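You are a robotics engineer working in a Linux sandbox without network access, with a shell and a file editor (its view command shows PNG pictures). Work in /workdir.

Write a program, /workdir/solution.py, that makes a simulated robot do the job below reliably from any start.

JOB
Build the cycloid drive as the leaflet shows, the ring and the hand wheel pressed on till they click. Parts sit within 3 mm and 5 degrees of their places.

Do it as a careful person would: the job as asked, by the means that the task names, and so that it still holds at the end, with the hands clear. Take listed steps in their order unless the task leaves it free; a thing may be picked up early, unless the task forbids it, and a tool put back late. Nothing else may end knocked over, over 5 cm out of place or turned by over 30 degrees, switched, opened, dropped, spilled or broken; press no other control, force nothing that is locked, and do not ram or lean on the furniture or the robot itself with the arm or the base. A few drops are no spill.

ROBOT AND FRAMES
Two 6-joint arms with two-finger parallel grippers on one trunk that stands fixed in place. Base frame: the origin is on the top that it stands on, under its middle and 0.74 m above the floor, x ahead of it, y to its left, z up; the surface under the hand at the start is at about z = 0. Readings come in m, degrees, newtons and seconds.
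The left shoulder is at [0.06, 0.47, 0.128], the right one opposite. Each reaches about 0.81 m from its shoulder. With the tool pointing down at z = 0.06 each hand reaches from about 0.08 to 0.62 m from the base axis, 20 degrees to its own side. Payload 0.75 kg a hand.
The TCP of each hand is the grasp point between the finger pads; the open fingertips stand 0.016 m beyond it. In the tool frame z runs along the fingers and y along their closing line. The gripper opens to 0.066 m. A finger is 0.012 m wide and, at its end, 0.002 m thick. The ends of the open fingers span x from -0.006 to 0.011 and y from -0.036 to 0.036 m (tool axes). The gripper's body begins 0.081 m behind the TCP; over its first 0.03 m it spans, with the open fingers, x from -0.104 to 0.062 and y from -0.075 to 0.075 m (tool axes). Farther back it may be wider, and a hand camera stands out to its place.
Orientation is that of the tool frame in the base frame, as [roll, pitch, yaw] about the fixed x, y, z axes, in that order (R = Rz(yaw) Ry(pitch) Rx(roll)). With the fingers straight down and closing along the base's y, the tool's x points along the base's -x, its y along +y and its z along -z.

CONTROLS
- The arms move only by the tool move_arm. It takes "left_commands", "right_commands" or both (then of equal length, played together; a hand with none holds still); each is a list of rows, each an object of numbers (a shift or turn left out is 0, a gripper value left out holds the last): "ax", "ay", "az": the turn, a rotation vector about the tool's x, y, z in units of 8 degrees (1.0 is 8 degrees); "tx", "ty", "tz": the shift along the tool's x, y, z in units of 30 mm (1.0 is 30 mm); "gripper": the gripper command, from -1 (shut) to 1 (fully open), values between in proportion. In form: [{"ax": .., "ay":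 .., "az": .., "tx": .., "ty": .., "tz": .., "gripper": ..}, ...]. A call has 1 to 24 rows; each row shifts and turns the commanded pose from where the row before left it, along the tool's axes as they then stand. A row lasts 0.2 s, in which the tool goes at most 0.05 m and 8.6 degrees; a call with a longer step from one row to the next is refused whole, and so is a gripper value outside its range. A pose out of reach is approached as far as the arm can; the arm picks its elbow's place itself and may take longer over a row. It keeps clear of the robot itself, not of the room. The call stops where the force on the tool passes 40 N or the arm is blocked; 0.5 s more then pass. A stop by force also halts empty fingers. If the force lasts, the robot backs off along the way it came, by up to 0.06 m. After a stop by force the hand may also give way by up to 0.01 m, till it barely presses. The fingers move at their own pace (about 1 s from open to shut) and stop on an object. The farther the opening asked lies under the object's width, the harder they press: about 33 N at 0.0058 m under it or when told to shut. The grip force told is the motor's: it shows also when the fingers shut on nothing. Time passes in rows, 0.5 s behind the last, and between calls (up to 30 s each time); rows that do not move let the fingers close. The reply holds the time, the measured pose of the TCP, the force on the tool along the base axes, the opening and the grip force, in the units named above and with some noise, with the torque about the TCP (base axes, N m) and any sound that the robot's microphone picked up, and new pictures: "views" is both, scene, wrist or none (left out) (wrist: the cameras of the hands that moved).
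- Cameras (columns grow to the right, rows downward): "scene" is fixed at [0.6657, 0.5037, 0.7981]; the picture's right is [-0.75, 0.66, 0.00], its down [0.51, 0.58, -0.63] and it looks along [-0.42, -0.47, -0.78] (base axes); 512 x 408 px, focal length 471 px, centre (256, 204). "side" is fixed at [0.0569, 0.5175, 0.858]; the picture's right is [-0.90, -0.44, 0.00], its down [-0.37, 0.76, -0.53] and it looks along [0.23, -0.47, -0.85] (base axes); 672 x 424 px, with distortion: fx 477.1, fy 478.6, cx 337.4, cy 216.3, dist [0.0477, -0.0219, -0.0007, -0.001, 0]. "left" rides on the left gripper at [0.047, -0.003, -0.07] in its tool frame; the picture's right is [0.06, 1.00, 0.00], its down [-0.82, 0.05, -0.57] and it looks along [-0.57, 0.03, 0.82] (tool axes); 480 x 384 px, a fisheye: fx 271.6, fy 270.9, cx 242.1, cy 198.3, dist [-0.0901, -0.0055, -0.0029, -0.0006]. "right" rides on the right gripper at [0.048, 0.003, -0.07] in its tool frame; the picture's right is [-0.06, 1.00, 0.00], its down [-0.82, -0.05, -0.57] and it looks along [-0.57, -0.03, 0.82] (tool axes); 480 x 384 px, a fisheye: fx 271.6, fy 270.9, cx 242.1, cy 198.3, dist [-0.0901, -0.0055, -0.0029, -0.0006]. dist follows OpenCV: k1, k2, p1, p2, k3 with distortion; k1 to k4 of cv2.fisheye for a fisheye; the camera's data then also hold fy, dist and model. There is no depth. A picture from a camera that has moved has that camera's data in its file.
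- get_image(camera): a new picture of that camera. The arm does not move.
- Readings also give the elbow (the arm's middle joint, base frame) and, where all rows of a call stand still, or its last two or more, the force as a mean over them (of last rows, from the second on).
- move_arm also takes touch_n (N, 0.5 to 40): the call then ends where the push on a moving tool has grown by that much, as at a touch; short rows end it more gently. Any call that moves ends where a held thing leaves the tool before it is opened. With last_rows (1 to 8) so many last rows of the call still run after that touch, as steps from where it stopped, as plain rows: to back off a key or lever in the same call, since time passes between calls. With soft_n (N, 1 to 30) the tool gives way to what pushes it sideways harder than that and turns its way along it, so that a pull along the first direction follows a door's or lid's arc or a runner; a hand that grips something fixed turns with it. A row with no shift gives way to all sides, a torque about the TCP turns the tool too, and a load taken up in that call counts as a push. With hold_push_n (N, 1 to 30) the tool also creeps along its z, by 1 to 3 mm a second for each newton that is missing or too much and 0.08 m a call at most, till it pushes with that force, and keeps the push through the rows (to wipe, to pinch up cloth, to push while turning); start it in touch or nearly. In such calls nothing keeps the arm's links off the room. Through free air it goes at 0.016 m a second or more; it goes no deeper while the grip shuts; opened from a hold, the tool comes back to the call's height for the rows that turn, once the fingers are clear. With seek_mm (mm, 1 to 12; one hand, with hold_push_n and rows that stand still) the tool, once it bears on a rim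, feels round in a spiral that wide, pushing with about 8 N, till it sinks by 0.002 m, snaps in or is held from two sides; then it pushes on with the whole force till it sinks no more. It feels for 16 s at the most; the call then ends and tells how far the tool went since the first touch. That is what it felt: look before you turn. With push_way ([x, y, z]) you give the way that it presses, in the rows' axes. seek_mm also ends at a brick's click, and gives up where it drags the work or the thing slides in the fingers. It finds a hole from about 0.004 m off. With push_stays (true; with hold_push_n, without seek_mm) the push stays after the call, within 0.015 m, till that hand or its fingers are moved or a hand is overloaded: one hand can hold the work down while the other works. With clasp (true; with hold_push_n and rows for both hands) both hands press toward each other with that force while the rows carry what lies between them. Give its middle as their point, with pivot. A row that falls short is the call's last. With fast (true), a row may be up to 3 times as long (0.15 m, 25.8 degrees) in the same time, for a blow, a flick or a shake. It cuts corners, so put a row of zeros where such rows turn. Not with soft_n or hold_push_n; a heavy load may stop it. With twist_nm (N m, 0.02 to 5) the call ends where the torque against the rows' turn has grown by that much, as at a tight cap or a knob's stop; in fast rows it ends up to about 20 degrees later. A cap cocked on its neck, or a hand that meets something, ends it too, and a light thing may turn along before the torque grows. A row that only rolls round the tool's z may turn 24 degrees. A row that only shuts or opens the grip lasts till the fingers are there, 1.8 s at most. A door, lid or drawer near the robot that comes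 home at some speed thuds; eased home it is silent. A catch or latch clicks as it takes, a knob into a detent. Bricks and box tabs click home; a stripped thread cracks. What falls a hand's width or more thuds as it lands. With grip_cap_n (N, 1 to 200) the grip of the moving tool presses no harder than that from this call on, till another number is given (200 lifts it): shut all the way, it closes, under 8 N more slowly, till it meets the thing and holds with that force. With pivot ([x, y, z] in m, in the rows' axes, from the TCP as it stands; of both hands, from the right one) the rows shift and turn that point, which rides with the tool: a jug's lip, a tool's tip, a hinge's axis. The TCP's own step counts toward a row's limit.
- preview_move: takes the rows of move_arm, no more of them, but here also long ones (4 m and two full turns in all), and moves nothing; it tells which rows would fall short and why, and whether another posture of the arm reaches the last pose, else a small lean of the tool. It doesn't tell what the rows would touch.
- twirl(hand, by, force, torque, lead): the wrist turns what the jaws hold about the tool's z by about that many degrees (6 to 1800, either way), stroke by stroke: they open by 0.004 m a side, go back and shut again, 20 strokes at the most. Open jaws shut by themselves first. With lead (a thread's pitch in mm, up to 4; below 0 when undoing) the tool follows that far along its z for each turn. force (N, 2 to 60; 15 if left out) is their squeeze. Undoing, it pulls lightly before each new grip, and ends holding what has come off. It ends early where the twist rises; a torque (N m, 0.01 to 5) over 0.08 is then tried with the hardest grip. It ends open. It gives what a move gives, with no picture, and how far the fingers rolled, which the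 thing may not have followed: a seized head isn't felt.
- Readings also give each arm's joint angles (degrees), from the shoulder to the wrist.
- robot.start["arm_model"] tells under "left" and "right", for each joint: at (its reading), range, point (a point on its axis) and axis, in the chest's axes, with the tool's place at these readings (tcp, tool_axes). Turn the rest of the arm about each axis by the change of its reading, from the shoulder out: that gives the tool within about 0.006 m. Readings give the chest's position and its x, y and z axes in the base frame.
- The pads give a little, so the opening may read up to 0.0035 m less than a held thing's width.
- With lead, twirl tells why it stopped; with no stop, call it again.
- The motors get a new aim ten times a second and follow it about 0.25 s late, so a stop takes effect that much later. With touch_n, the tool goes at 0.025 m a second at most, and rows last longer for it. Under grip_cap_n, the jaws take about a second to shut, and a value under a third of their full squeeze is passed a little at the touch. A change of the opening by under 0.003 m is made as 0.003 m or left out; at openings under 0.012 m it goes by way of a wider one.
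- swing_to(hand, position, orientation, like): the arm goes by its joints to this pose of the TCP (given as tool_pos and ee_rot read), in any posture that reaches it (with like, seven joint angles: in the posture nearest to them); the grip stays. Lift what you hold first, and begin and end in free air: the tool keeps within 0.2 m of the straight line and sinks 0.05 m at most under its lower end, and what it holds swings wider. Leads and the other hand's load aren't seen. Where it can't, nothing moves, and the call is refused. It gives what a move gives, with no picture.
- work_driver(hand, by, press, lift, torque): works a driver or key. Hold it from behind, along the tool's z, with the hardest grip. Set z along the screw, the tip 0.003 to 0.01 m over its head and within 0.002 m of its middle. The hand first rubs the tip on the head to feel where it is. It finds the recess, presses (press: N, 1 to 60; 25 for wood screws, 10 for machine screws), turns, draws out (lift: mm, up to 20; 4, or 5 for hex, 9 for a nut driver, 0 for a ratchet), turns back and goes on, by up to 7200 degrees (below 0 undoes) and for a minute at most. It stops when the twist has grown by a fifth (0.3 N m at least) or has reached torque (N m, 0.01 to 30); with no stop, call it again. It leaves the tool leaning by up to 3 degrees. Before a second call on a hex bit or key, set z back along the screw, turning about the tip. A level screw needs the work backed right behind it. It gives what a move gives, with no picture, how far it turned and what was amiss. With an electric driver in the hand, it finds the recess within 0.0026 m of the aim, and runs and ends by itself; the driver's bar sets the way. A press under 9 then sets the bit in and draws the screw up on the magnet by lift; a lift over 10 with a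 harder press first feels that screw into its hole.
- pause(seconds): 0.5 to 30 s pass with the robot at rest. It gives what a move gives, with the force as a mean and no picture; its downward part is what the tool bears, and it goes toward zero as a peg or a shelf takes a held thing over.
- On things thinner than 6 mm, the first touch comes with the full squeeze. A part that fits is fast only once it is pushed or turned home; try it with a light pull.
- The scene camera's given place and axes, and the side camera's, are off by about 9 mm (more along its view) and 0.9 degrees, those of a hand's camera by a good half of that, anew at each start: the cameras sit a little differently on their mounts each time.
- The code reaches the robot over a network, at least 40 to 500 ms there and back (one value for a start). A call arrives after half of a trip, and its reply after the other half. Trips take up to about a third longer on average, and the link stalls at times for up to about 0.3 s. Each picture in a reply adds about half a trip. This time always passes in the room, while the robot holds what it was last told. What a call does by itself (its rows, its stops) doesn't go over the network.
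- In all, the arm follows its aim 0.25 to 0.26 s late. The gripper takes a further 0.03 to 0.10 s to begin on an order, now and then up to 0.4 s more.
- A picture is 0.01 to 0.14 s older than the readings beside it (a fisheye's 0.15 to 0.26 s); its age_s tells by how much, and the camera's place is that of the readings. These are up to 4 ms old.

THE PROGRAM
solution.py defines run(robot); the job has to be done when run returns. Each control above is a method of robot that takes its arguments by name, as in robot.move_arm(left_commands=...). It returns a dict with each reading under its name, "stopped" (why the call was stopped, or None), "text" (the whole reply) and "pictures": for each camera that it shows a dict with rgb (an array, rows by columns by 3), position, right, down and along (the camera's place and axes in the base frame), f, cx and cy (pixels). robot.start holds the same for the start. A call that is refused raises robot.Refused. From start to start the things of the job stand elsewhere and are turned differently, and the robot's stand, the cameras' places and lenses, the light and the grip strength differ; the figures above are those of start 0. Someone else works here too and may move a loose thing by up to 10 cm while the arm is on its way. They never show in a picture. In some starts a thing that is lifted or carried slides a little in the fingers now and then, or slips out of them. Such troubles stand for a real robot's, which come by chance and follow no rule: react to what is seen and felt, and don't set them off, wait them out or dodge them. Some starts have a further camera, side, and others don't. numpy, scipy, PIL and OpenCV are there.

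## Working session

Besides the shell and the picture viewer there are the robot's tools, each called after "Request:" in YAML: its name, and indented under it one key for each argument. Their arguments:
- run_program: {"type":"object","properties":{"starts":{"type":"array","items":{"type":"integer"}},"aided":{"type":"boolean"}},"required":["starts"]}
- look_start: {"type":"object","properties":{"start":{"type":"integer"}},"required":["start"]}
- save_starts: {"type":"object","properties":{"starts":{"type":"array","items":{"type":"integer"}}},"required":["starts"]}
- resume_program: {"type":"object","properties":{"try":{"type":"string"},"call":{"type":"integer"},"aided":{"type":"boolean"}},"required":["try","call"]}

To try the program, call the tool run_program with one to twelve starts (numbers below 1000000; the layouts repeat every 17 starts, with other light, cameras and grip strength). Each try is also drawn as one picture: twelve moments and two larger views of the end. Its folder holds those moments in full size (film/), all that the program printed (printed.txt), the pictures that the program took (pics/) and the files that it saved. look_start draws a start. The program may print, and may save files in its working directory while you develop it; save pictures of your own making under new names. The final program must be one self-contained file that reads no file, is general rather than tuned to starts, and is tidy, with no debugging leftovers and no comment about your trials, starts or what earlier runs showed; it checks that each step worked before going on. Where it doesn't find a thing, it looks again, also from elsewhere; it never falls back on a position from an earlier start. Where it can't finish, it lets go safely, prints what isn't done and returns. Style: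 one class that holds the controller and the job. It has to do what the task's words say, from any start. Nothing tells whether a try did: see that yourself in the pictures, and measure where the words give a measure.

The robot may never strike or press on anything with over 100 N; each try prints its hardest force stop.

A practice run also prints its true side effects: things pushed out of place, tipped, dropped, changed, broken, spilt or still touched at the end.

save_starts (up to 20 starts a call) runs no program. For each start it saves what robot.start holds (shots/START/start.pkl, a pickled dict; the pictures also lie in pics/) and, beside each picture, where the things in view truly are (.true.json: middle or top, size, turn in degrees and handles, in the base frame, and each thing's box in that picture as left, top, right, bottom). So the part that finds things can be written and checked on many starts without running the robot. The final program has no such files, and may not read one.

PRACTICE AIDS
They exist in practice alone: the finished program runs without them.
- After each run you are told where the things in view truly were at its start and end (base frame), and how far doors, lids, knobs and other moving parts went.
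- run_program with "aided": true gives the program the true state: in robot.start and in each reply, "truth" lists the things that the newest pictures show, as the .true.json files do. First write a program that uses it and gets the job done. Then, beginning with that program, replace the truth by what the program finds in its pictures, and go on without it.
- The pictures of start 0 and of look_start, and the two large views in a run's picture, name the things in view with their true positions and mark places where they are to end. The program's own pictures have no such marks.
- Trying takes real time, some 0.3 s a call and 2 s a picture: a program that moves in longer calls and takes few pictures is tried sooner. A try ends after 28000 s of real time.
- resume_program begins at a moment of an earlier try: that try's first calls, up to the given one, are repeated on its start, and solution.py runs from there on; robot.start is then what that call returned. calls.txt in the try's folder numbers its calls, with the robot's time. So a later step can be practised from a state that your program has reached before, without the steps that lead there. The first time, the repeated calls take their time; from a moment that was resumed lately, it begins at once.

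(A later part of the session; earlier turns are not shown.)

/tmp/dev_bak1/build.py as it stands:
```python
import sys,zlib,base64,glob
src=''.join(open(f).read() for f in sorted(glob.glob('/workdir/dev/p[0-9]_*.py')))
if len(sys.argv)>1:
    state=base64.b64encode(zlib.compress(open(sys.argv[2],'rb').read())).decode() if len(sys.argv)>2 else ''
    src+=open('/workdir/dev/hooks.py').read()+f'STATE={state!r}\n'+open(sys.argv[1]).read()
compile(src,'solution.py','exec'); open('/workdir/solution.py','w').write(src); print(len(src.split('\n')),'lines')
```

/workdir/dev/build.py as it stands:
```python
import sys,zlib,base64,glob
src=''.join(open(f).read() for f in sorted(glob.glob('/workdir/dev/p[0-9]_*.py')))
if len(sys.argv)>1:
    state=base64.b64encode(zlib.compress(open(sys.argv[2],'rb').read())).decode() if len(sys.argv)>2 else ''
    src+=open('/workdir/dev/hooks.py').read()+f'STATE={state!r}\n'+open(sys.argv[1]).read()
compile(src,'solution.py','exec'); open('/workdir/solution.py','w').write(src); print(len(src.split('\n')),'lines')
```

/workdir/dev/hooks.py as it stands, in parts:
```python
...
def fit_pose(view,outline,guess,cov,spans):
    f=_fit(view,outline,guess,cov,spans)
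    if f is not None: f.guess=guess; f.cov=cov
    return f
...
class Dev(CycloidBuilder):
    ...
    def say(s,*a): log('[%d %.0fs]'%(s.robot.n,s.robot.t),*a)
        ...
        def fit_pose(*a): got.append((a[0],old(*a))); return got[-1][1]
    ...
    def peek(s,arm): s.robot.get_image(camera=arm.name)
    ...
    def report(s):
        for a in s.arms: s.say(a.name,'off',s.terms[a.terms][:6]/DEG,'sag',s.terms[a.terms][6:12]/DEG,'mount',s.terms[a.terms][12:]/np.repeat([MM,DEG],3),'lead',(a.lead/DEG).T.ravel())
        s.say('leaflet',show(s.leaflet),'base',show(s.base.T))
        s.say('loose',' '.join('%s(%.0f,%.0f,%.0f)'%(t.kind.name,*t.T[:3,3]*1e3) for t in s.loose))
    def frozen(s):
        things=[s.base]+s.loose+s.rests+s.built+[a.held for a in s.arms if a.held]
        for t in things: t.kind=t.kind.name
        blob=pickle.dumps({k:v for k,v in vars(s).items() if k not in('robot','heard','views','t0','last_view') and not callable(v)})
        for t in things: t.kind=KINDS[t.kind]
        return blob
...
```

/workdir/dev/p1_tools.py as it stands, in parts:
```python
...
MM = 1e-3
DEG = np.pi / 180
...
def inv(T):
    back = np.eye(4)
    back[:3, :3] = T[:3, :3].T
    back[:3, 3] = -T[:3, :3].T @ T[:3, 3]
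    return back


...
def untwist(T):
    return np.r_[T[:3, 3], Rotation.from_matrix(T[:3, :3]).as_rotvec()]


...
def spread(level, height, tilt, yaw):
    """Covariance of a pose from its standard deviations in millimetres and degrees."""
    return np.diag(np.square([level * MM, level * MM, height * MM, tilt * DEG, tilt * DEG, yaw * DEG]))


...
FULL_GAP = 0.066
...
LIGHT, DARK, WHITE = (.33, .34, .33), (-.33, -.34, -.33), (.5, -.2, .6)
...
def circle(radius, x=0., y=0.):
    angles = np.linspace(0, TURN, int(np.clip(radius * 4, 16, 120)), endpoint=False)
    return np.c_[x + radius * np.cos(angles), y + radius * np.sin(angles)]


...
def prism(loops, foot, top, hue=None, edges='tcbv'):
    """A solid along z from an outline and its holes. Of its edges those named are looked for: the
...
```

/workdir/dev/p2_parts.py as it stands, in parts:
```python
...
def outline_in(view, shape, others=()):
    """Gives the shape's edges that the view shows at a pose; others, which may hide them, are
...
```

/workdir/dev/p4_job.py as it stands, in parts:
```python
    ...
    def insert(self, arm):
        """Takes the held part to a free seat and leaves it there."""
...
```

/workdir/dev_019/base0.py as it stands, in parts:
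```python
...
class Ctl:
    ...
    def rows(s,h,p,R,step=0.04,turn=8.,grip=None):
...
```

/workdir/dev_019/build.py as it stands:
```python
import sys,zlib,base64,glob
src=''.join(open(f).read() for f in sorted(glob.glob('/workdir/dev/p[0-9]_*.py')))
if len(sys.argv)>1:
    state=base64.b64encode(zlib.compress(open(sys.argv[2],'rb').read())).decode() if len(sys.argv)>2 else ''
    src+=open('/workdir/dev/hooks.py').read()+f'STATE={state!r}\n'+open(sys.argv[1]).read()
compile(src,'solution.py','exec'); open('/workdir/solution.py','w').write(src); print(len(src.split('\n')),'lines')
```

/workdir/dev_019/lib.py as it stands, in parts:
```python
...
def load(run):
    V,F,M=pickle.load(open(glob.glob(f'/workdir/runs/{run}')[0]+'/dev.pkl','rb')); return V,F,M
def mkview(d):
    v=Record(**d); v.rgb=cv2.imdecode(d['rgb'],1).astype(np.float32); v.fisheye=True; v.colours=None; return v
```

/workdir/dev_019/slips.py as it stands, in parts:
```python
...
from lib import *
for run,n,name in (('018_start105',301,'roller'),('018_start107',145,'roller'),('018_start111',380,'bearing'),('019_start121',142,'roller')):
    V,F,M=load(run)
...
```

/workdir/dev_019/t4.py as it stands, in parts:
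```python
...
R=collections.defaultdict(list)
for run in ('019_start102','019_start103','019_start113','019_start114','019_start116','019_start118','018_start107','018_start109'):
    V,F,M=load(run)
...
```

View /workdir/dev/g.png

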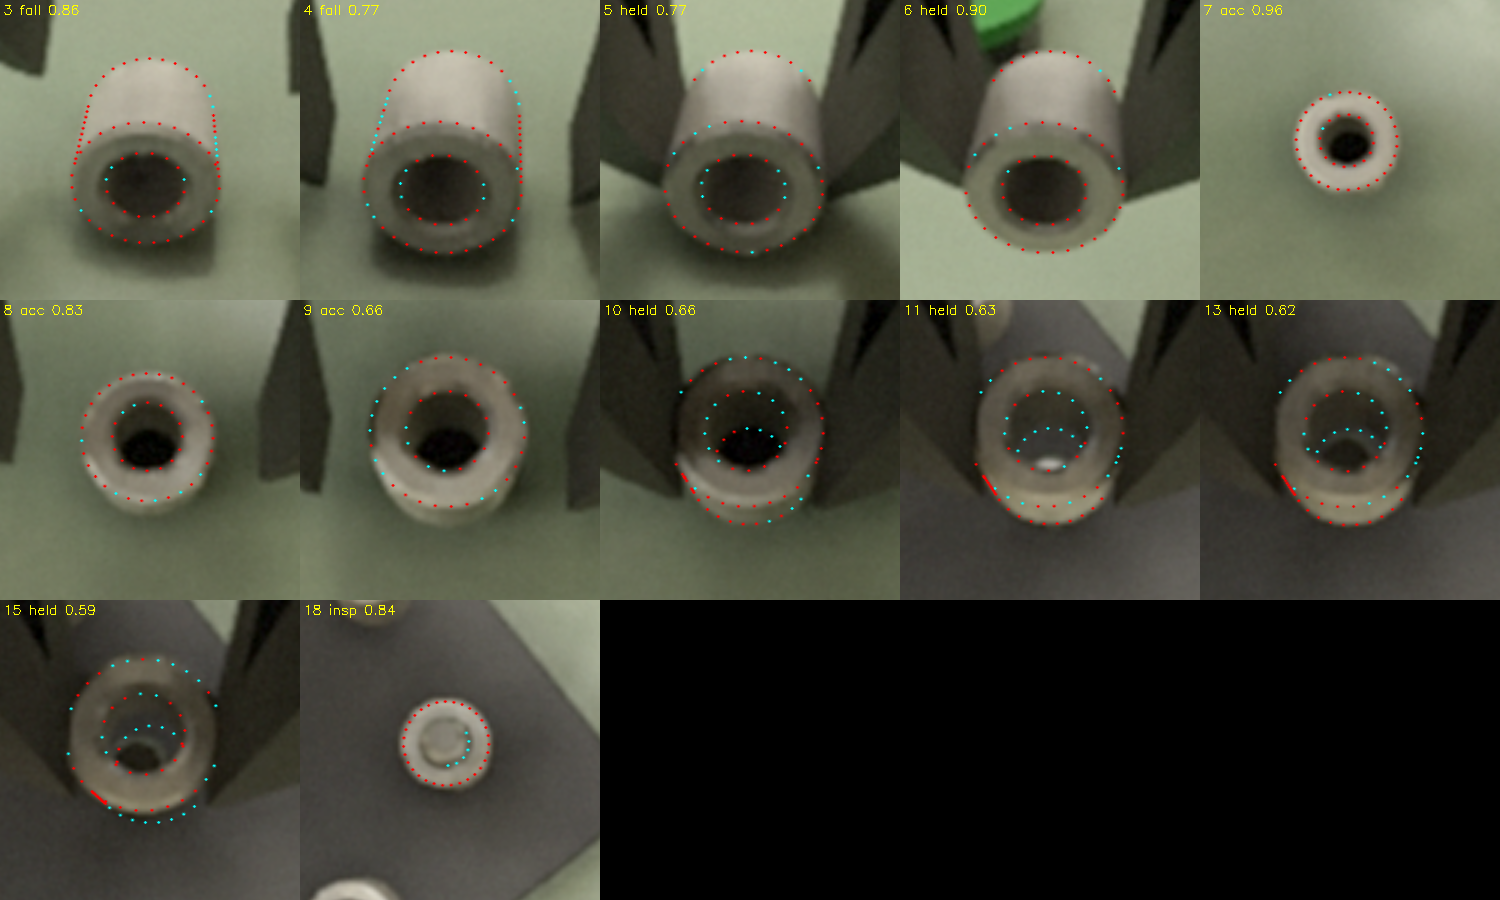

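```bash
cd /workdir && cat > dev/t6.py <<'E'
import sys,collections; sys.path.insert(0,'dev')
from lib import *
data=[]
for run in ('019_start102','019_start103','019_start113','019_start114','019_start116','019_start118','018_start107','018_start109','019_start123'):
    V,F,M=load(run)
    for f in [f for f in F if f['name']=='roller' and f['tag']=='held'][::2]: data.append((mkview(V[f['view']]),f))
print(len(data))
def R(ro,ri,foot,top,e,hue=WHITE): return [prism([circle(ro),circle(ri)],foot,top,hue,e)]
for name,shape in dict(old=R(7.88,4.2,.4,17.8,'tcb'),v=R(7.88,4.2,.4,17.8,'tcbv'),b41=R(7.88,4.1,.4,17.8,'tcb'),b40=R(7.88,4.0,.4,17.8,'tcb'),b39=R(7.88,3.9,.4,17.8,'tcb'),
   o78=R(7.78,4.1,.4,17.8,'tcb'),o80=R(7.98,4.1,.4,17.8,'tcb'),light=R(7.88,4.1,.4,17.8,'tcb',LIGHT),
   split=[prism([circle(7.88),circle(4.1)],3,17.8,WHITE,'tc'),prism([circle(7.95),circle(3.8)],.4,3,WHITE,'b')],
   split2=[prism([circle(7.88),circle(4.1)],3,17.8,WHITE,'tc'),prism([circle(7.95)],.4,3,WHITE,'b')]).items():
    S=[];D=[]
    for v,f in data:
        r=fit_pose(v,outline_in(v,shape),f['guess'],spread(.8,.8,1.5,.1),(7,5,3,2,2)); S.append(r.share); D.append(untwist(inv(f['guess'])@r.T)/np.repeat([MM,DEG],3))
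    print(name,np.percentile(S,[2,10,50]).round(2),np.std(D,0).round(2))
E
python3 dev/t6.py
```

```text
108
old [0.57 0.64 0.78] [0.21 0.16 0.3  0.51 0.62 0.  ]
v [0.57 0.64 0.78] [0.2  0.16 0.31 0.51 0.62 0.  ]
b41 [0.56 0.62 0.78] [0.2  0.16 0.31 0.54 0.62 0.  ]
b40 [0.54 0.62 0.77] [0.22 0.18 0.34 0.6  0.67 0.  ]
b39 [0.49 0.58 0.74] [0.25 0.19 0.39 0.64 0.72 0.  ]
o78 [0.54 0.62 0.77] [0.24 0.19 0.35 0.67 0.71 0.  ]
o80 [0.53 0.63 0.79] [0.22 0.17 0.3  0.52 0.57 0.  ]
light [0.56 0.65 0.78] [0.21 0.17 0.32 0.56 0.62 0.  ]
split [0.55 0.62 0.77] [0.22 0.17 0.31 0.59 0.73 0.  ]
split2 [0.59 0.64 0.79] [0.21 0.16 0.3  0.56 0.7  0.  ]
```

```bash
cd /workdir && cat > dev/drops.py <<'E'
CHANCE=dict(roller=0.3,cam=0.7,bearing=0.4,disc=0.5,flange=0.5,ring=0.5,wheel=0.5)
def experiment(d):
    rng=np.random.default_rng(int(abs(d.robot.start['left_tool_pos'][0]*1e4+d.robot.start['pictures']['left']['rgb'].sum()))); tried=set(); d.drop=None
    def insert(arm):
        key=(arm.held.kind.name,len(d.built))
        if key not in tried and rng.random()<CHANCE[key[0]]: d.drop=(arm,rng.random()*0.9)
        tried.add(key); Dev.insert(d,arm)
    def send(arm,rows,**k):
        if d.drop and d.drop[0] is arm and len(rows)>3:
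            kind=arm.held.kind; i=int(d.drop[1]*(len(rows)-4)); rows[i]['gripper']=2*(kind.width+kind.play)*MM/FULL_GAP-1; d.drop=None
            r=Dev.send(d,arm,rows,**k); d.peek(arm); d.say('DROP',kind.name,'row',i,'of',len(rows)); return r
        return Dev.send(d,arm,rows,**k)
    d.insert=insert; d.send=send
    d.run(); d.report()
E
sed -i "s/if k not in('robot','heard','views','t0','last_view')/if k not in('robot','drop','views','t0','last_view')/" dev/hooks.py; python3 dev/build.py dev/drops.py
```

```text
1930 lines
```

Request:
run_program:
  starts: [125,126,127,128,129,130,131,132]
  aided: true

```text
start 125: the program ran to its end; ended at 4245 s after 1978 calls; force stops 2, the hardest at 46 N; side effects: none; picture: runs/021_start125/film.png
truly, at the start (base frame, m): drive base middle [0.242, 0.017, 0.018], turned -170.0 degrees; roller middle [0.35, 0.308, 0.009], turned 133.0 degrees; roller middle [0.396, 0.268, 0.009], turned 162.0 degrees; roller middle [0.063, 0.1, 0.009], turned 73.0 degrees; roller middle [0.4, -0.051, 0.009], turned -110.0 degrees; roller middle [0.124, -0.067, 0.009], turned 73.0 degrees; roller middle [0.433, -0.119, 0.009], turned 22.0 degrees; roller middle [0.244, 0.135, 0.009], turned 73.0 degrees; eccentric cam middle [0.153, -0.365, 0.021], turned -102.0 degrees; cam bearing middle [0.351, -0.062, 0.005], turned -59.0 degrees; lobed disc middle [0.21, -0.223, 0.014], turned -79.0 degrees; output flange middle [0.343, -0.373, 0.014], turned 48.0 degrees; pin ring middle [0.398, 0.138, 0.012], turned -93.0 degrees; hand wheel middle [0.229, -0.132, 0.009], turned -134.0 degrees; ring rest middle [0.398, 0.138, 0.005], turned -93.0 degrees; disc rest middle [0.21, -0.223, 0.005], turned -79.0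 degrees
truly, at the end (base frame, m): drive base middle [0.24, 0.019, 0.018], turned -168.0 degrees; roller middle [0.22, -0.021, 0.019], turned 92.0 degrees; roller middle [0.24, 0.064, 0.019], turned 18.0 degrees; roller middle [0.196, 0.01, 0.019], turned 93.0 degrees; roller middle [0.284, 0.009, 0.019], turned -89.0 degrees; roller middle [0.259, -0.022, 0.019], turned 70.0 degrees; roller middle [0.205, 0.047, 0.019], turned 51.0 degrees; eccentric cam middle [0.236, 0.018, 0.031], turned -170.0 degrees; cam bearing middle [0.236, 0.018, 0.015], turned -37.0 degrees; lobed disc middle [0.236, 0.019, 0.015], turned -48.0 degrees; output flange middle [0.234, 0.014, 0.025], turned -47.0 degrees; pin ring middle [0.24, 0.019, 0.031], turned -116.0 degrees; hand wheel middle [0.229, -0.135, 0.009], turned -134.0 degrees; disc rest middle [0.21, -0.224, 0.005], turned -79.0 degrees; sample spool middle [0.14, 0.705, 0.026], turned 0.0 degrees; ring rest middle [0.398, 0.138, 0.005], turned -93.0 degrees
Trying again, as the roller is not held as it should be.
Trying again, as the roller is not held as it should be.
Trying again, as the roller is not held as it should be.
Trying again, as the disc is not held as it should be.
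Trying again, as the flange is not held as it should be.
Trying again, as the flange is not at its seat.
Trying again, as the ring is not held as it should be.
Trying again, as the wheel is not held as it should be.
Trying again, as the left arm was stopped: stopped in row 4 (left hand): the force on the tool passed its limit at 42 N (the readings are from after the stop); the commanded pose is now the measured one.
Trying again, as the wheel is not held as it should be.
Trying again, as the fallen wheel is out of reach.
Trying again, as the right arm was stopped: stopped in row 4 (right hand): the force on the tool passed its limit at 46 N (the readings are from after the stop); the commanded pose is now the measured one.
Not done: wheel.
calls 1978 t 4245.4 real 7424 cpu 493

start 126: the program ran to its end; ended at 2286 s after 1222 calls; force stops 0; side effects: none; picture: runs/021_start126/film.png
truly, at the start (base frame, m): drive base middle [0.291, 0.091, 0.018], turned -77.0 degrees; roller middle [0.324, 0.378, 0.009], turned -138.0 degrees; roller middle [0.271, 0.211, 0.009], turned 27.0 degrees; roller middle [0.411, 0.034, 0.009], turned -37.0 degrees; roller middle [0.114, 0.024, 0.009], turned -24.0 degrees; roller middle [0.405, 0.142, 0.009], turned 4.0 degrees; roller middle [0.135, 0.108, 0.009], turned 100.0 degrees; roller middle [0.231, 0.211, 0.009], turned -5.0 degrees; eccentric cam middle [0.209, -0.281, 0.021], turned 95.0 degrees; cam bearing middle [0.341, -0.29, 0.005], turned -145.0 degrees; lobed disc middle [0.198, -0.075, 0.014], turned -101.0 degrees; output flange middle [0.164, -0.177, 0.014], turned 80.0 degrees; pin ring middle [0.416, 0.251, 0.012], turned -89.0 degrees; hand wheel middle [0.363, -0.186, 0.009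], turned 126.0 degrees; ring rest middle [0.416, 0.251, 0.005], turned -89.0 degrees; disc rest middle [0.198, -0.075, 0.005], turned -101.0 degrees
truly, at the end (base frame, m): drive base middle [0.291, 0.09, 0.018], turned -77.0 degrees; roller middle [0.3, 0.135, 0.019], turned 40.0 degrees; roller middle [0.332, 0.071, 0.019], turned 20.0 degrees; roller middle [0.246, 0.09, 0.019], turned -54.0 degrees; roller middle [0.301, 0.046, 0.019], turned 0.0 degrees; roller middle [0.263, 0.055, 0.019], turned 55.0 degrees; roller middle [0.262, 0.126, 0.019], turned 123.0 degrees; roller middle [0.331, 0.111, 0.019], turned 0.0 degrees; eccentric cam middle [0.292, 0.087, 0.031], turned -76.0 degrees; cam bearing middle [0.292, 0.087, 0.015], turned 48.0 degrees; lobed disc middle [0.291, 0.087, 0.015], turned -76.0 degrees; output flange middle [0.292, 0.096, 0.025], turned 166.0 degrees; pin ring middle [0.291, 0.09, 0.031], turned -128.0 degrees; hand wheel middle [0.291, 0.09, 0.049], turned -166.0 degrees; ring rest middle [0.416, 0.251, 0.005], turned -89.0 degrees
Trying again, as the roller is not held as it should be.
Trying again, as the roller is not held as it should be.
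Trying again, as the cam is not held as it should be.
Trying again, as the bearing is not at its seat.
Trying again, as the flange is not held as it should be.
Trying again, as the ring is not held as it should be.
The drive is built.
calls 1222 t 2286.2 real 2620 cpu 220

start 127: the program ran to its end; ended at 4541 s after 2130 calls; force stops 0; side effects: none; picture: runs/021_start127/film.png
truly, at the start (base frame, m): drive base middle [0.201, 0.106, 0.018], turned 176.0 degrees; roller middle [0.156, 0.003, 0.009], turned -52.0 degrees; roller middle [0.307, 0.162, 0.009], turned -140.0 degrees; roller middle [0.344, 0.039, 0.009], turned 45.0 degrees; roller middle [0.144, 0.286, 0.009], turned 105.0 degrees; roller middle [0.261, -0.009, 0.009], turned -177.0 degrees; roller middle [0.061, 0.05, 0.009], turned -54.0 degrees; roller middle [0.188, 0.344, 0.009], turned 5.0 degrees; eccentric cam middle [0.183, -0.252, 0.021], turned -59.0 degrees; cam bearing middle [0.338, -0.028, 0.005], turned 113.0 degrees; lobed disc middle [0.256, -0.16, 0.014], turned -90.0 degrees; output flange middle [0.026, -0.109, 0.014], turned -126.0 degrees; pin ring middle [0.27, 0.251, 0.012], turned -80.0 degrees; hand wheel middle [0.172, -0.126, 0.009], turned 84.0 degrees; ring rest middle [0.27, 0.251, 0.005], turned -80.0 degrees; disc rest middle [0.256, -0.16, 0.005], turned -90.0 degrees
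truly, at the end (base frame, m): drive base middle [0.201, 0.106, 0.018], turned 176.0 degrees; roller middle [0.171, 0.073, 0.019], turned -46.0 degrees; roller middle [0.243, 0.123, 0.019], turned -153.0 degrees; roller middle [0.208, 0.062, 0.019], turned 30.0 degrees; roller middle [0.24, 0.084, 0.019], turned 112.0 degrees; roller middle [0.176, 0.144, 0.019], turned -179.0 degrees; roller middle [0.215, 0.15, 0.019], turned 1.0 degrees; roller middle [0.156, 0.11, 0.019], turned -33.0 degrees; eccentric cam middle [0.198, 0.106, 0.031], turned 176.0 degrees; cam bearing middle [0.198, 0.107, 0.015], turned 98.0 degrees; lobed disc middle [0.197, 0.106, 0.015], turned 56.0 degrees; output flange middle [0.04, -0.118, 0.014], turned 94.0 degrees; pin ring middle [0.27, 0.251, 0.012], turned -80.0 degrees; hand wheel middle [0.172, -0.126, 0.009], turned 84.0 degrees; ring rest middle [0.27, 0.251, 0.005], turned -80.0 degrees; disc rest middle [0.255, -0.16, 0.005], turned -90.0 degrees
Trying again, as the flange is not held as it should be.
Trying again, as a flange is nowhere to be seen.
Trying again, as a flange is nowhere to be seen.
Trying again, as a flange is nowhere to be seen.
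Not done: flange, ring, wheel.
calls 2130 t 4540.6 real 4977 cpu 546

start 128: the program ran to its end; ended at 3615 s after 1710 calls; force stops 0; side effects: cy disc is still touched; picture: runs/021_start128/film.png
truly, at the start (base frame, m): drive base middle [0.198, -0.041, 0.018], turned -81.0 degrees; roller middle [0.234, 0.187, 0.009], turned 123.0 degrees; roller middle [0.305, 0.185, 0.009], turned -145.0 degrees; roller middle [0.336, -0.042, 0.009], turned -103.0 degrees; roller middle [0.397, 0.268, 0.009], turned -56.0 degrees; roller middle [0.363, 0.036, 0.009], turned -137.0 degrees; roller middle [0.408, -0.176, 0.009], turned 139.0 degrees; roller middle [0.403, -0.04, 0.009], turned 115.0 degrees; eccentric cam middle [0.203, -0.292, 0.021], turned 123.0 degrees; cam bearing middle [0.349, -0.156, 0.005], turned 41.0 degrees; lobed disc middle [0.312, -0.257, 0.014], turned -60.0 degrees; output flange middle [0.152, -0.189, 0.014], turned 159.0 degrees; pin ring middle [0.465, 0.163, 0.012], turned -104.0 degrees; hand wheel middle [0.25, -0.439, 0.009], turned 156.0 degrees; ring rest middle [0.465, 0.163, 0.005], turned -104.0 degrees; disc rest middle [0.312, -0.257, 0.005], turned -60.0 degrees
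truly, at the end (base frame, m): drive base middle [0.198, -0.041, 0.018], turned -81.0 degrees; roller middle [0.24, -0.024, 0.019], turned 111.0 degrees; roller middle [0.153, -0.038, 0.019], turned 10.0 degrees; roller middle [0.205, -0.085, 0.019], turned -92.0 degrees; roller middle [0.211, 0.002, 0.019], turned -97.0 degrees; roller middle [0.172, -0.004, 0.019], turned -159.0 degrees; roller middle [0.168, -0.074, 0.019], turned 169.0 degrees; roller middle [0.237, -0.063, 0.019], turned 134.0 degrees; eccentric cam middle [0.199, -0.045, 0.031], turned -83.0 degrees; cam bearing middle [0.199, -0.045, 0.015], turned 60.0 degrees; lobed disc middle [0.299, -0.468, 0.201], turned 0.0 degrees; output flange middle [0.152, -0.189, 0.014], turned 159.0 degrees; pin ring middle [0.465, 0.163, 0.012], turned -104.0 degrees; hand wheel middle [0.25, -0.439, 0.009], turned 156.0 degrees; disc rest middle [0.311, -0.258, 0.005], turned -60.0 degrees; ring rest middle [0.465, 0.163, 0.005], turned -104.0 degrees
Trying again, as the roller is not held as it should be.
Trying again, as the roller is not held as it should be.
Trying again, as the cam is not held as it should be.
Trying again, as the disc is not held as it should be.
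Trying again, as a disc is nowhere to be seen.
Trying again, as a disc is nowhere to be seen.
Trying again, as a disc is nowhere to be seen.
Trying again, as a disc is nowhere to be seen.
Trying again, as a disc is nowhere to be seen.
Trying again, as a disc is nowhere to be seen.
Trying again, as a disc is nowhere to be seen.
Trying again, as a disc is nowhere to be seen.
Not done: disc, flange, ring, wheel.
calls 1710 t 3615.2 real 5444 cpu 332

start 129: the program ran to its end; ended at 2441 s after 1041 calls; force stops 0; side effects: none; picture: runs/021_start129/film.png
truly, at the start (base frame, m): drive base middle [0.347, 0.024, 0.018], turned 88.0 degrees; roller middle [0.054, 0.237, 0.009], turned -1.0 degrees; roller middle [0.279, -0.122, 0.009], turned -20.0 degrees; roller middle [0.248, 0.289, 0.009], turned 91.0 degrees; roller middle [0.244, 0.157, 0.009], turned 92.0 degrees; roller middle [0.106, 0.022, 0.009], turned 12.0 degrees; roller middle [0.2, 0.068, 0.009], turned -60.0 degrees; roller middle [0.151, 0.371, 0.009], turned 172.0 degrees; eccentric cam middle [0.103, -0.213, 0.021], turned 7.0 degrees; cam bearing middle [0.158, -0.023, 0.005], turned -47.0 degrees; lobed disc middle [0.204, -0.14, 0.014], turned -104.0 degrees; output flange middle [0.383, -0.167, 0.014], turned 124.0 degrees; pin ring middle [0.34, 0.175, 0.012], turned -92.0 degrees; hand wheel middle [0.195, -0.26, 0.009], turned 113.0 degrees; disc rest middle [0.204, -0.14, 0.005], turned -104.0 degrees; leaflet middle [0.54, -0.016, 0.133], turned -89.0 degrees
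truly, at the end (base frame, m): drive base middle [0.345, 0.021, 0.018], turned 85.0 degrees; roller middle [0.348, 0.066, 0.019], turned 4.0 degrees; roller middle [0.279, -0.121, 0.009], turned -21.0 degrees; roller middle [0.3, 0.015, 0.019], turned 66.0 degrees; roller middle [0.312, 0.052, 0.019], turned 116.0 degrees; roller middle [0.322, -0.018, 0.019], turned -53.0 degrees; roller middle [0.361, -0.021, 0.019], turned -138.0 degrees; roller middle [0.388, 0.007, 0.019], turned 27.0 degrees; eccentric cam middle [0.106, 0.117, 0.021], turned -59.0 degrees; cam bearing middle [0.158, -0.023, 0.005], turned -47.0 degrees; lobed disc middle [0.204, -0.14, 0.014], turned -104.0 degrees; output flange middle [0.383, -0.167, 0.014], turned 124.0 degrees; pin ring middle [0.34, 0.175, 0.012], turned -92.0 degrees; hand wheel middle [0.195, -0.26, 0.009], turned 113.0 degrees; ring rest middle [0.34, 0.175, 0.005], turned -92.0 degrees; sample spool middle [0.09, 0.755, 0.026], turned 0.0 degrees
Trying again, as the roller is not held as it should be.
Trying again, as the fallen roller is out of reach.
Trying again, as the cam is not held as it should be.
Trying again, as there is no place to put the cam down.
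Trying again, as there is no place to put the cam down.
Trying again, as there is no place to put the cam down.
Trying again, as there is no place to put the cam down.
Trying again, as there is no place to put the cam down.
Trying again, as there is no place to put the cam down.
Trying again, as there is no place to put the cam down.
Trying again, as there is no place to put the cam down.
Trying again, as there is no place to put the cam down.
Trying again, as there is no place to put the cam down.
The hands are not clear, as there is no place to put the cam down.
Not done: cam, bearing, disc, flange, ring, wheel.
calls 1041 t 2440.7 real 2487 cpu 276

start 130: the program ran to its end; ended at 3112 s after 1399 calls; force stops 6, the hardest at 47 N; side effects: none; picture: runs/021_start130/film.png
truly, at the start (base frame, m): drive base middle [0.329, -0.084, 0.018], turned -78.0 degrees; roller middle [0.155, 0.186, 0.009], turned -29.0 degrees; roller middle [0.268, 0.049, 0.009], turned -45.0 degrees; roller middle [0.356, 0.28, 0.009], turned 148.0 degrees; roller middle [0.165, -0.003, 0.009], turned 53.0 degrees; roller middle [0.277, 0.153, 0.009], turned -156.0 degrees; roller middle [0.123, 0.044, 0.009], turned -100.0 degrees; roller middle [0.285, 0.1, 0.009], turned 178.0 degrees; eccentric cam middle [0.166, 0.06, 0.021], turned -29.0 degrees; cam bearing middle [0.162, -0.146, 0.005], turned -17.0 degrees; lobed disc middle [0.259, -0.244, 0.014], turned -68.0 degrees; output flange middle [0.072, -0.197, 0.014], turned -124.0 degrees; pin ring middle [0.38, 0.146, 0.012], turned -113.0 degrees; hand wheel middle [0.12, -0.283, 0.009], turned 104.0 degrees; ring rest middle [0.38, 0.146, 0.005], turned -113.0 degrees; leaflet middle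 [0.575, -0.103, 0.133], turned -93.0 degrees
truly, at the end (base frame, m): drive base middle [0.331, -0.085, 0.018], turned -79.0 degrees; roller middle [0.304, -0.049, 0.019], turned 177.0 degrees; roller middle [0.302, -0.119, 0.019], turned -47.0 degrees; roller middle [0.378, 0.134, 0.011], turned -135.0 degrees; roller middle [0.372, -0.067, 0.019], turned 33.0 degrees; roller middle [0.286, -0.083, 0.019], turned -176.0 degrees; roller middle [0.342, -0.041, 0.019], turned -119.0 degrees; roller middle [0.371, -0.106, 0.019], turned 160.0 degrees; eccentric cam middle [0.332, -0.088, 0.031], turned -78.0 degrees; cam bearing middle [0.332, -0.088, 0.015], turned -128.0 degrees; lobed disc middle [0.332, -0.088, 0.015], turned -79.0 degrees; output flange middle [0.333, -0.079, 0.025], turned 162.0 degrees; pin ring middle [0.331, -0.085, 0.031], turned -130.0 degrees; hand wheel middle [0.127, -0.199, 0.009], turned 58.0 degrees; disc rest middle [0.261, -0.242, 0.005], turned -69.0 degrees; sample spool middle [0.14, 0.705, 0.026], turned 0.0 degrees
Trying again, as the roller is not held as it should be.
Trying again, as the roller is not held as it should be.
Trying again, as the roller is not held as it should be.
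Trying again, as the cam is not held as it should be.
Trying again, as the cam is not held as it should be.
Trying again, as the bearing is not at its seat.
Trying again, as the wheel is not held as it should be.
Trying again, as the right arm was stopped: stopped in row 4 (right hand): the force on the tool passed its limit at 47 N (the readings are from after the stop); the commanded pose is now the measured one.
Trying again, as the right arm was stopped: stopped in row 5 (right hand): the force on the tool passed its limit at 43 N (the readings are from after the stop); the commanded pose is now the measured one.
Trying again, as the left arm was stopped: stopped in row 5 (left hand): the force on the tool passed its limit at 43 N (the readings are from after the stop); the commanded pose is now the measured one.
Trying again, as the right arm was stopped: stopped in row 4 (right hand): the force on the tool passed its limit at 46 N (the readings are from after the stop); the commanded pose is now the measured one.
Trying again, as the right arm was stopped: stopped in row 4 (right hand): the force on the tool passed its limit at 46 N (the readings are from after the stop); the commanded pose is now the measured one.
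Trying again, as the right arm was stopped: stopped in row 4 (right hand): the force on the tool passed its limit at 42 N (the readings are from after the stop); the commanded pose is now the measured one.
Not done: wheel.
calls 1399 t 3111.4 real 3988 cpu 359

start 131: the program ran to its end; ended at 1881 s after 943 calls; force stops 0; side effects: none; picture: runs/021_start131/film.png
truly, at the start (base frame, m): drive base middle [0.344, -0.035, 0.018], turned 85.0 degrees; roller middle [0.141, 0.082, 0.009], turned 147.0 degrees; roller middle [0.04, 0.215, 0.009], turned -73.0 degrees; roller middle [0.213, 0.064, 0.009], turned 4.0 degrees; roller middle [0.146, 0.045, 0.009], turned 177.0 degrees; roller middle [0.203, 0.013, 0.009], turned 155.0 degrees; roller middle [0.102, 0.319, 0.009], turned 16.0 degrees; roller middle [0.32, 0.089, 0.009], turned -146.0 degrees; eccentric cam middle [0.241, -0.014, 0.021], turned -74.0 degrees; cam bearing middle [0.233, -0.357, 0.005], turned -119.0 degrees; lobed disc middle [0.307, -0.188, 0.014], turned -90.0 degrees; output flange middle [0.324, -0.311, 0.014], turned 45.0 degrees; pin ring middle [0.267, 0.212, 0.012], turned -77.0 degrees; hand wheel middle [0.15, -0.128, 0.009], turned 177.0 degrees; ring rest middle [0.267, 0.212, 0.005], turned -77.0 degrees; disc rest middle [0.307, -0.188, 0.005], turned -90.0 degrees
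truly, at the end (base frame, m): drive base middle [0.344, -0.035, 0.018], turned 85.0 degrees; roller middle [0.36, -0.078, 0.019], turned 130.0 degrees; roller middle [0.311, -0.005, 0.019], turned -61.0 degrees; roller middle [0.382, -0.01, 0.019], turned -167.0 degrees; roller middle [0.321, -0.074, 0.019], turned 161.0 degrees; roller middle [0.3, -0.042, 0.019], turned 146.0 degrees; roller middle [0.387, -0.049, 0.019], turned -168.0 degrees; roller middle [0.348, 0.01, 0.019], turned 165.0 degrees; eccentric cam middle [0.345, -0.032, 0.031], turned 83.0 degrees; cam bearing middle [0.345, -0.032, 0.015], turned -46.0 degrees; lobed disc middle [0.345, -0.032, 0.015], turned -95.0 degrees; output flange middle [0.351, -0.036, 0.025], turned 85.0 degrees; pin ring middle [0.344, -0.035, 0.031], turned 34.0 degrees; hand wheel middle [0.344, -0.035, 0.049], turned 84.0 degrees; ring rest middle [0.267, 0.212, 0.005], turned -77.0 degrees; disc rest middle [0.308, -0.186, 0.005], turned -90.0 degrees
Trying again, as the roller is not held as it should be.
Trying again, as the roller is not held as it should be.
Trying again, as the bearing is not held as it should be.
Trying again, as the wheel is not held as it should be.
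Trying again, as the wheel does not go on.
The drive is built.
calls 943 t 1880.5 real 2257 cpu 116

start 132: the program ran to its end; ended at 3134 s after 1442 calls; force stops 0; side effects: none; picture: runs/021_start132/film.png
truly, at the start (base frame, m): drive base middle [0.323, 0.016, 0.018], turned -95.0 degrees; roller middle [0.127, -0.108, 0.009], turned 23.0 degrees; roller middle [0.01, 0.227, 0.009], turned -40.0 degrees; roller middle [0.154, 0.114, 0.009], turned 90.0 degrees; roller middle [0.149, 0.201, 0.009], turned 134.0 degrees; roller middle [0.227, 0.016, 0.009], turned -155.0 degrees; roller middle [0.102, 0.224, 0.009], turned 52.0 degrees; roller middle [0.193, 0.226, 0.009], turned -147.0 degrees; eccentric cam middle [0.153, -0.289, 0.021], turned -66.0 degrees; cam bearing middle [0.129, -0.234, 0.005], turned -129.0 degrees; lobed disc middle [0.229, -0.259, 0.014], turned -83.0 degrees; output flange middle [0.333, -0.251, 0.014], turned -75.0 degrees; pin ring middle [0.331, 0.173, 0.012], turned -94.0 degrees; hand wheel middle [0.309, -0.14, 0.009], turned 21.0 degrees; leaflet middle [0.535, -0.046, 0.133], turned -89.0 degrees; ring rest middle [0.331, 0.173, 0.005], turned -94.0 degrees
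truly, at the end (base frame, m): drive base middle [0.323, 0.016, 0.018], turned -95.0 degrees; roller middle [0.319, -0.029, 0.019], turned 56.0 degrees; roller middle [0.307, 0.058, 0.019], turned 5.0 degrees; roller middle [0.347, 0.055, 0.019], turned 136.0 degrees; roller middle [0.285, -0.009, 0.019], turned 139.0 degrees; roller middle [0.356, -0.015, 0.019], turned -16.0 degrees; roller middle [0.368, 0.022, 0.019], turned -105.0 degrees; roller middle [0.28, 0.03, 0.019], turned -152.0 degrees; eccentric cam middle [0.323, 0.013, 0.031], turned -97.0 degrees; cam bearing middle [0.323, 0.012, 0.015], turned -95.0 degrees; lobed disc middle [0.323, 0.013, 0.015], turned -156.0 degrees; output flange middle [0.326, 0.01, 0.025], turned 28.0 degrees; pin ring middle [0.323, 0.016, 0.031], turned -95.0 degrees; hand wheel middle [0.323, 0.016, 0.049], turned -5.0 degrees; disc rest middle [0.229, -0.259, 0.005], turned -84.0 degrees; sample spool middle [0.09, 0.705, 0.026], turned 0.0 degrees
Trying again, as the roller is not held as it should be.
Trying again, as the roller is not held as it should be.
Trying again, as the cam is not held as it should be.
Trying again, as the ring is not held as it should be.
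The drive is built.
calls 1442 t 3133.9 real 3799 cpu 416
```

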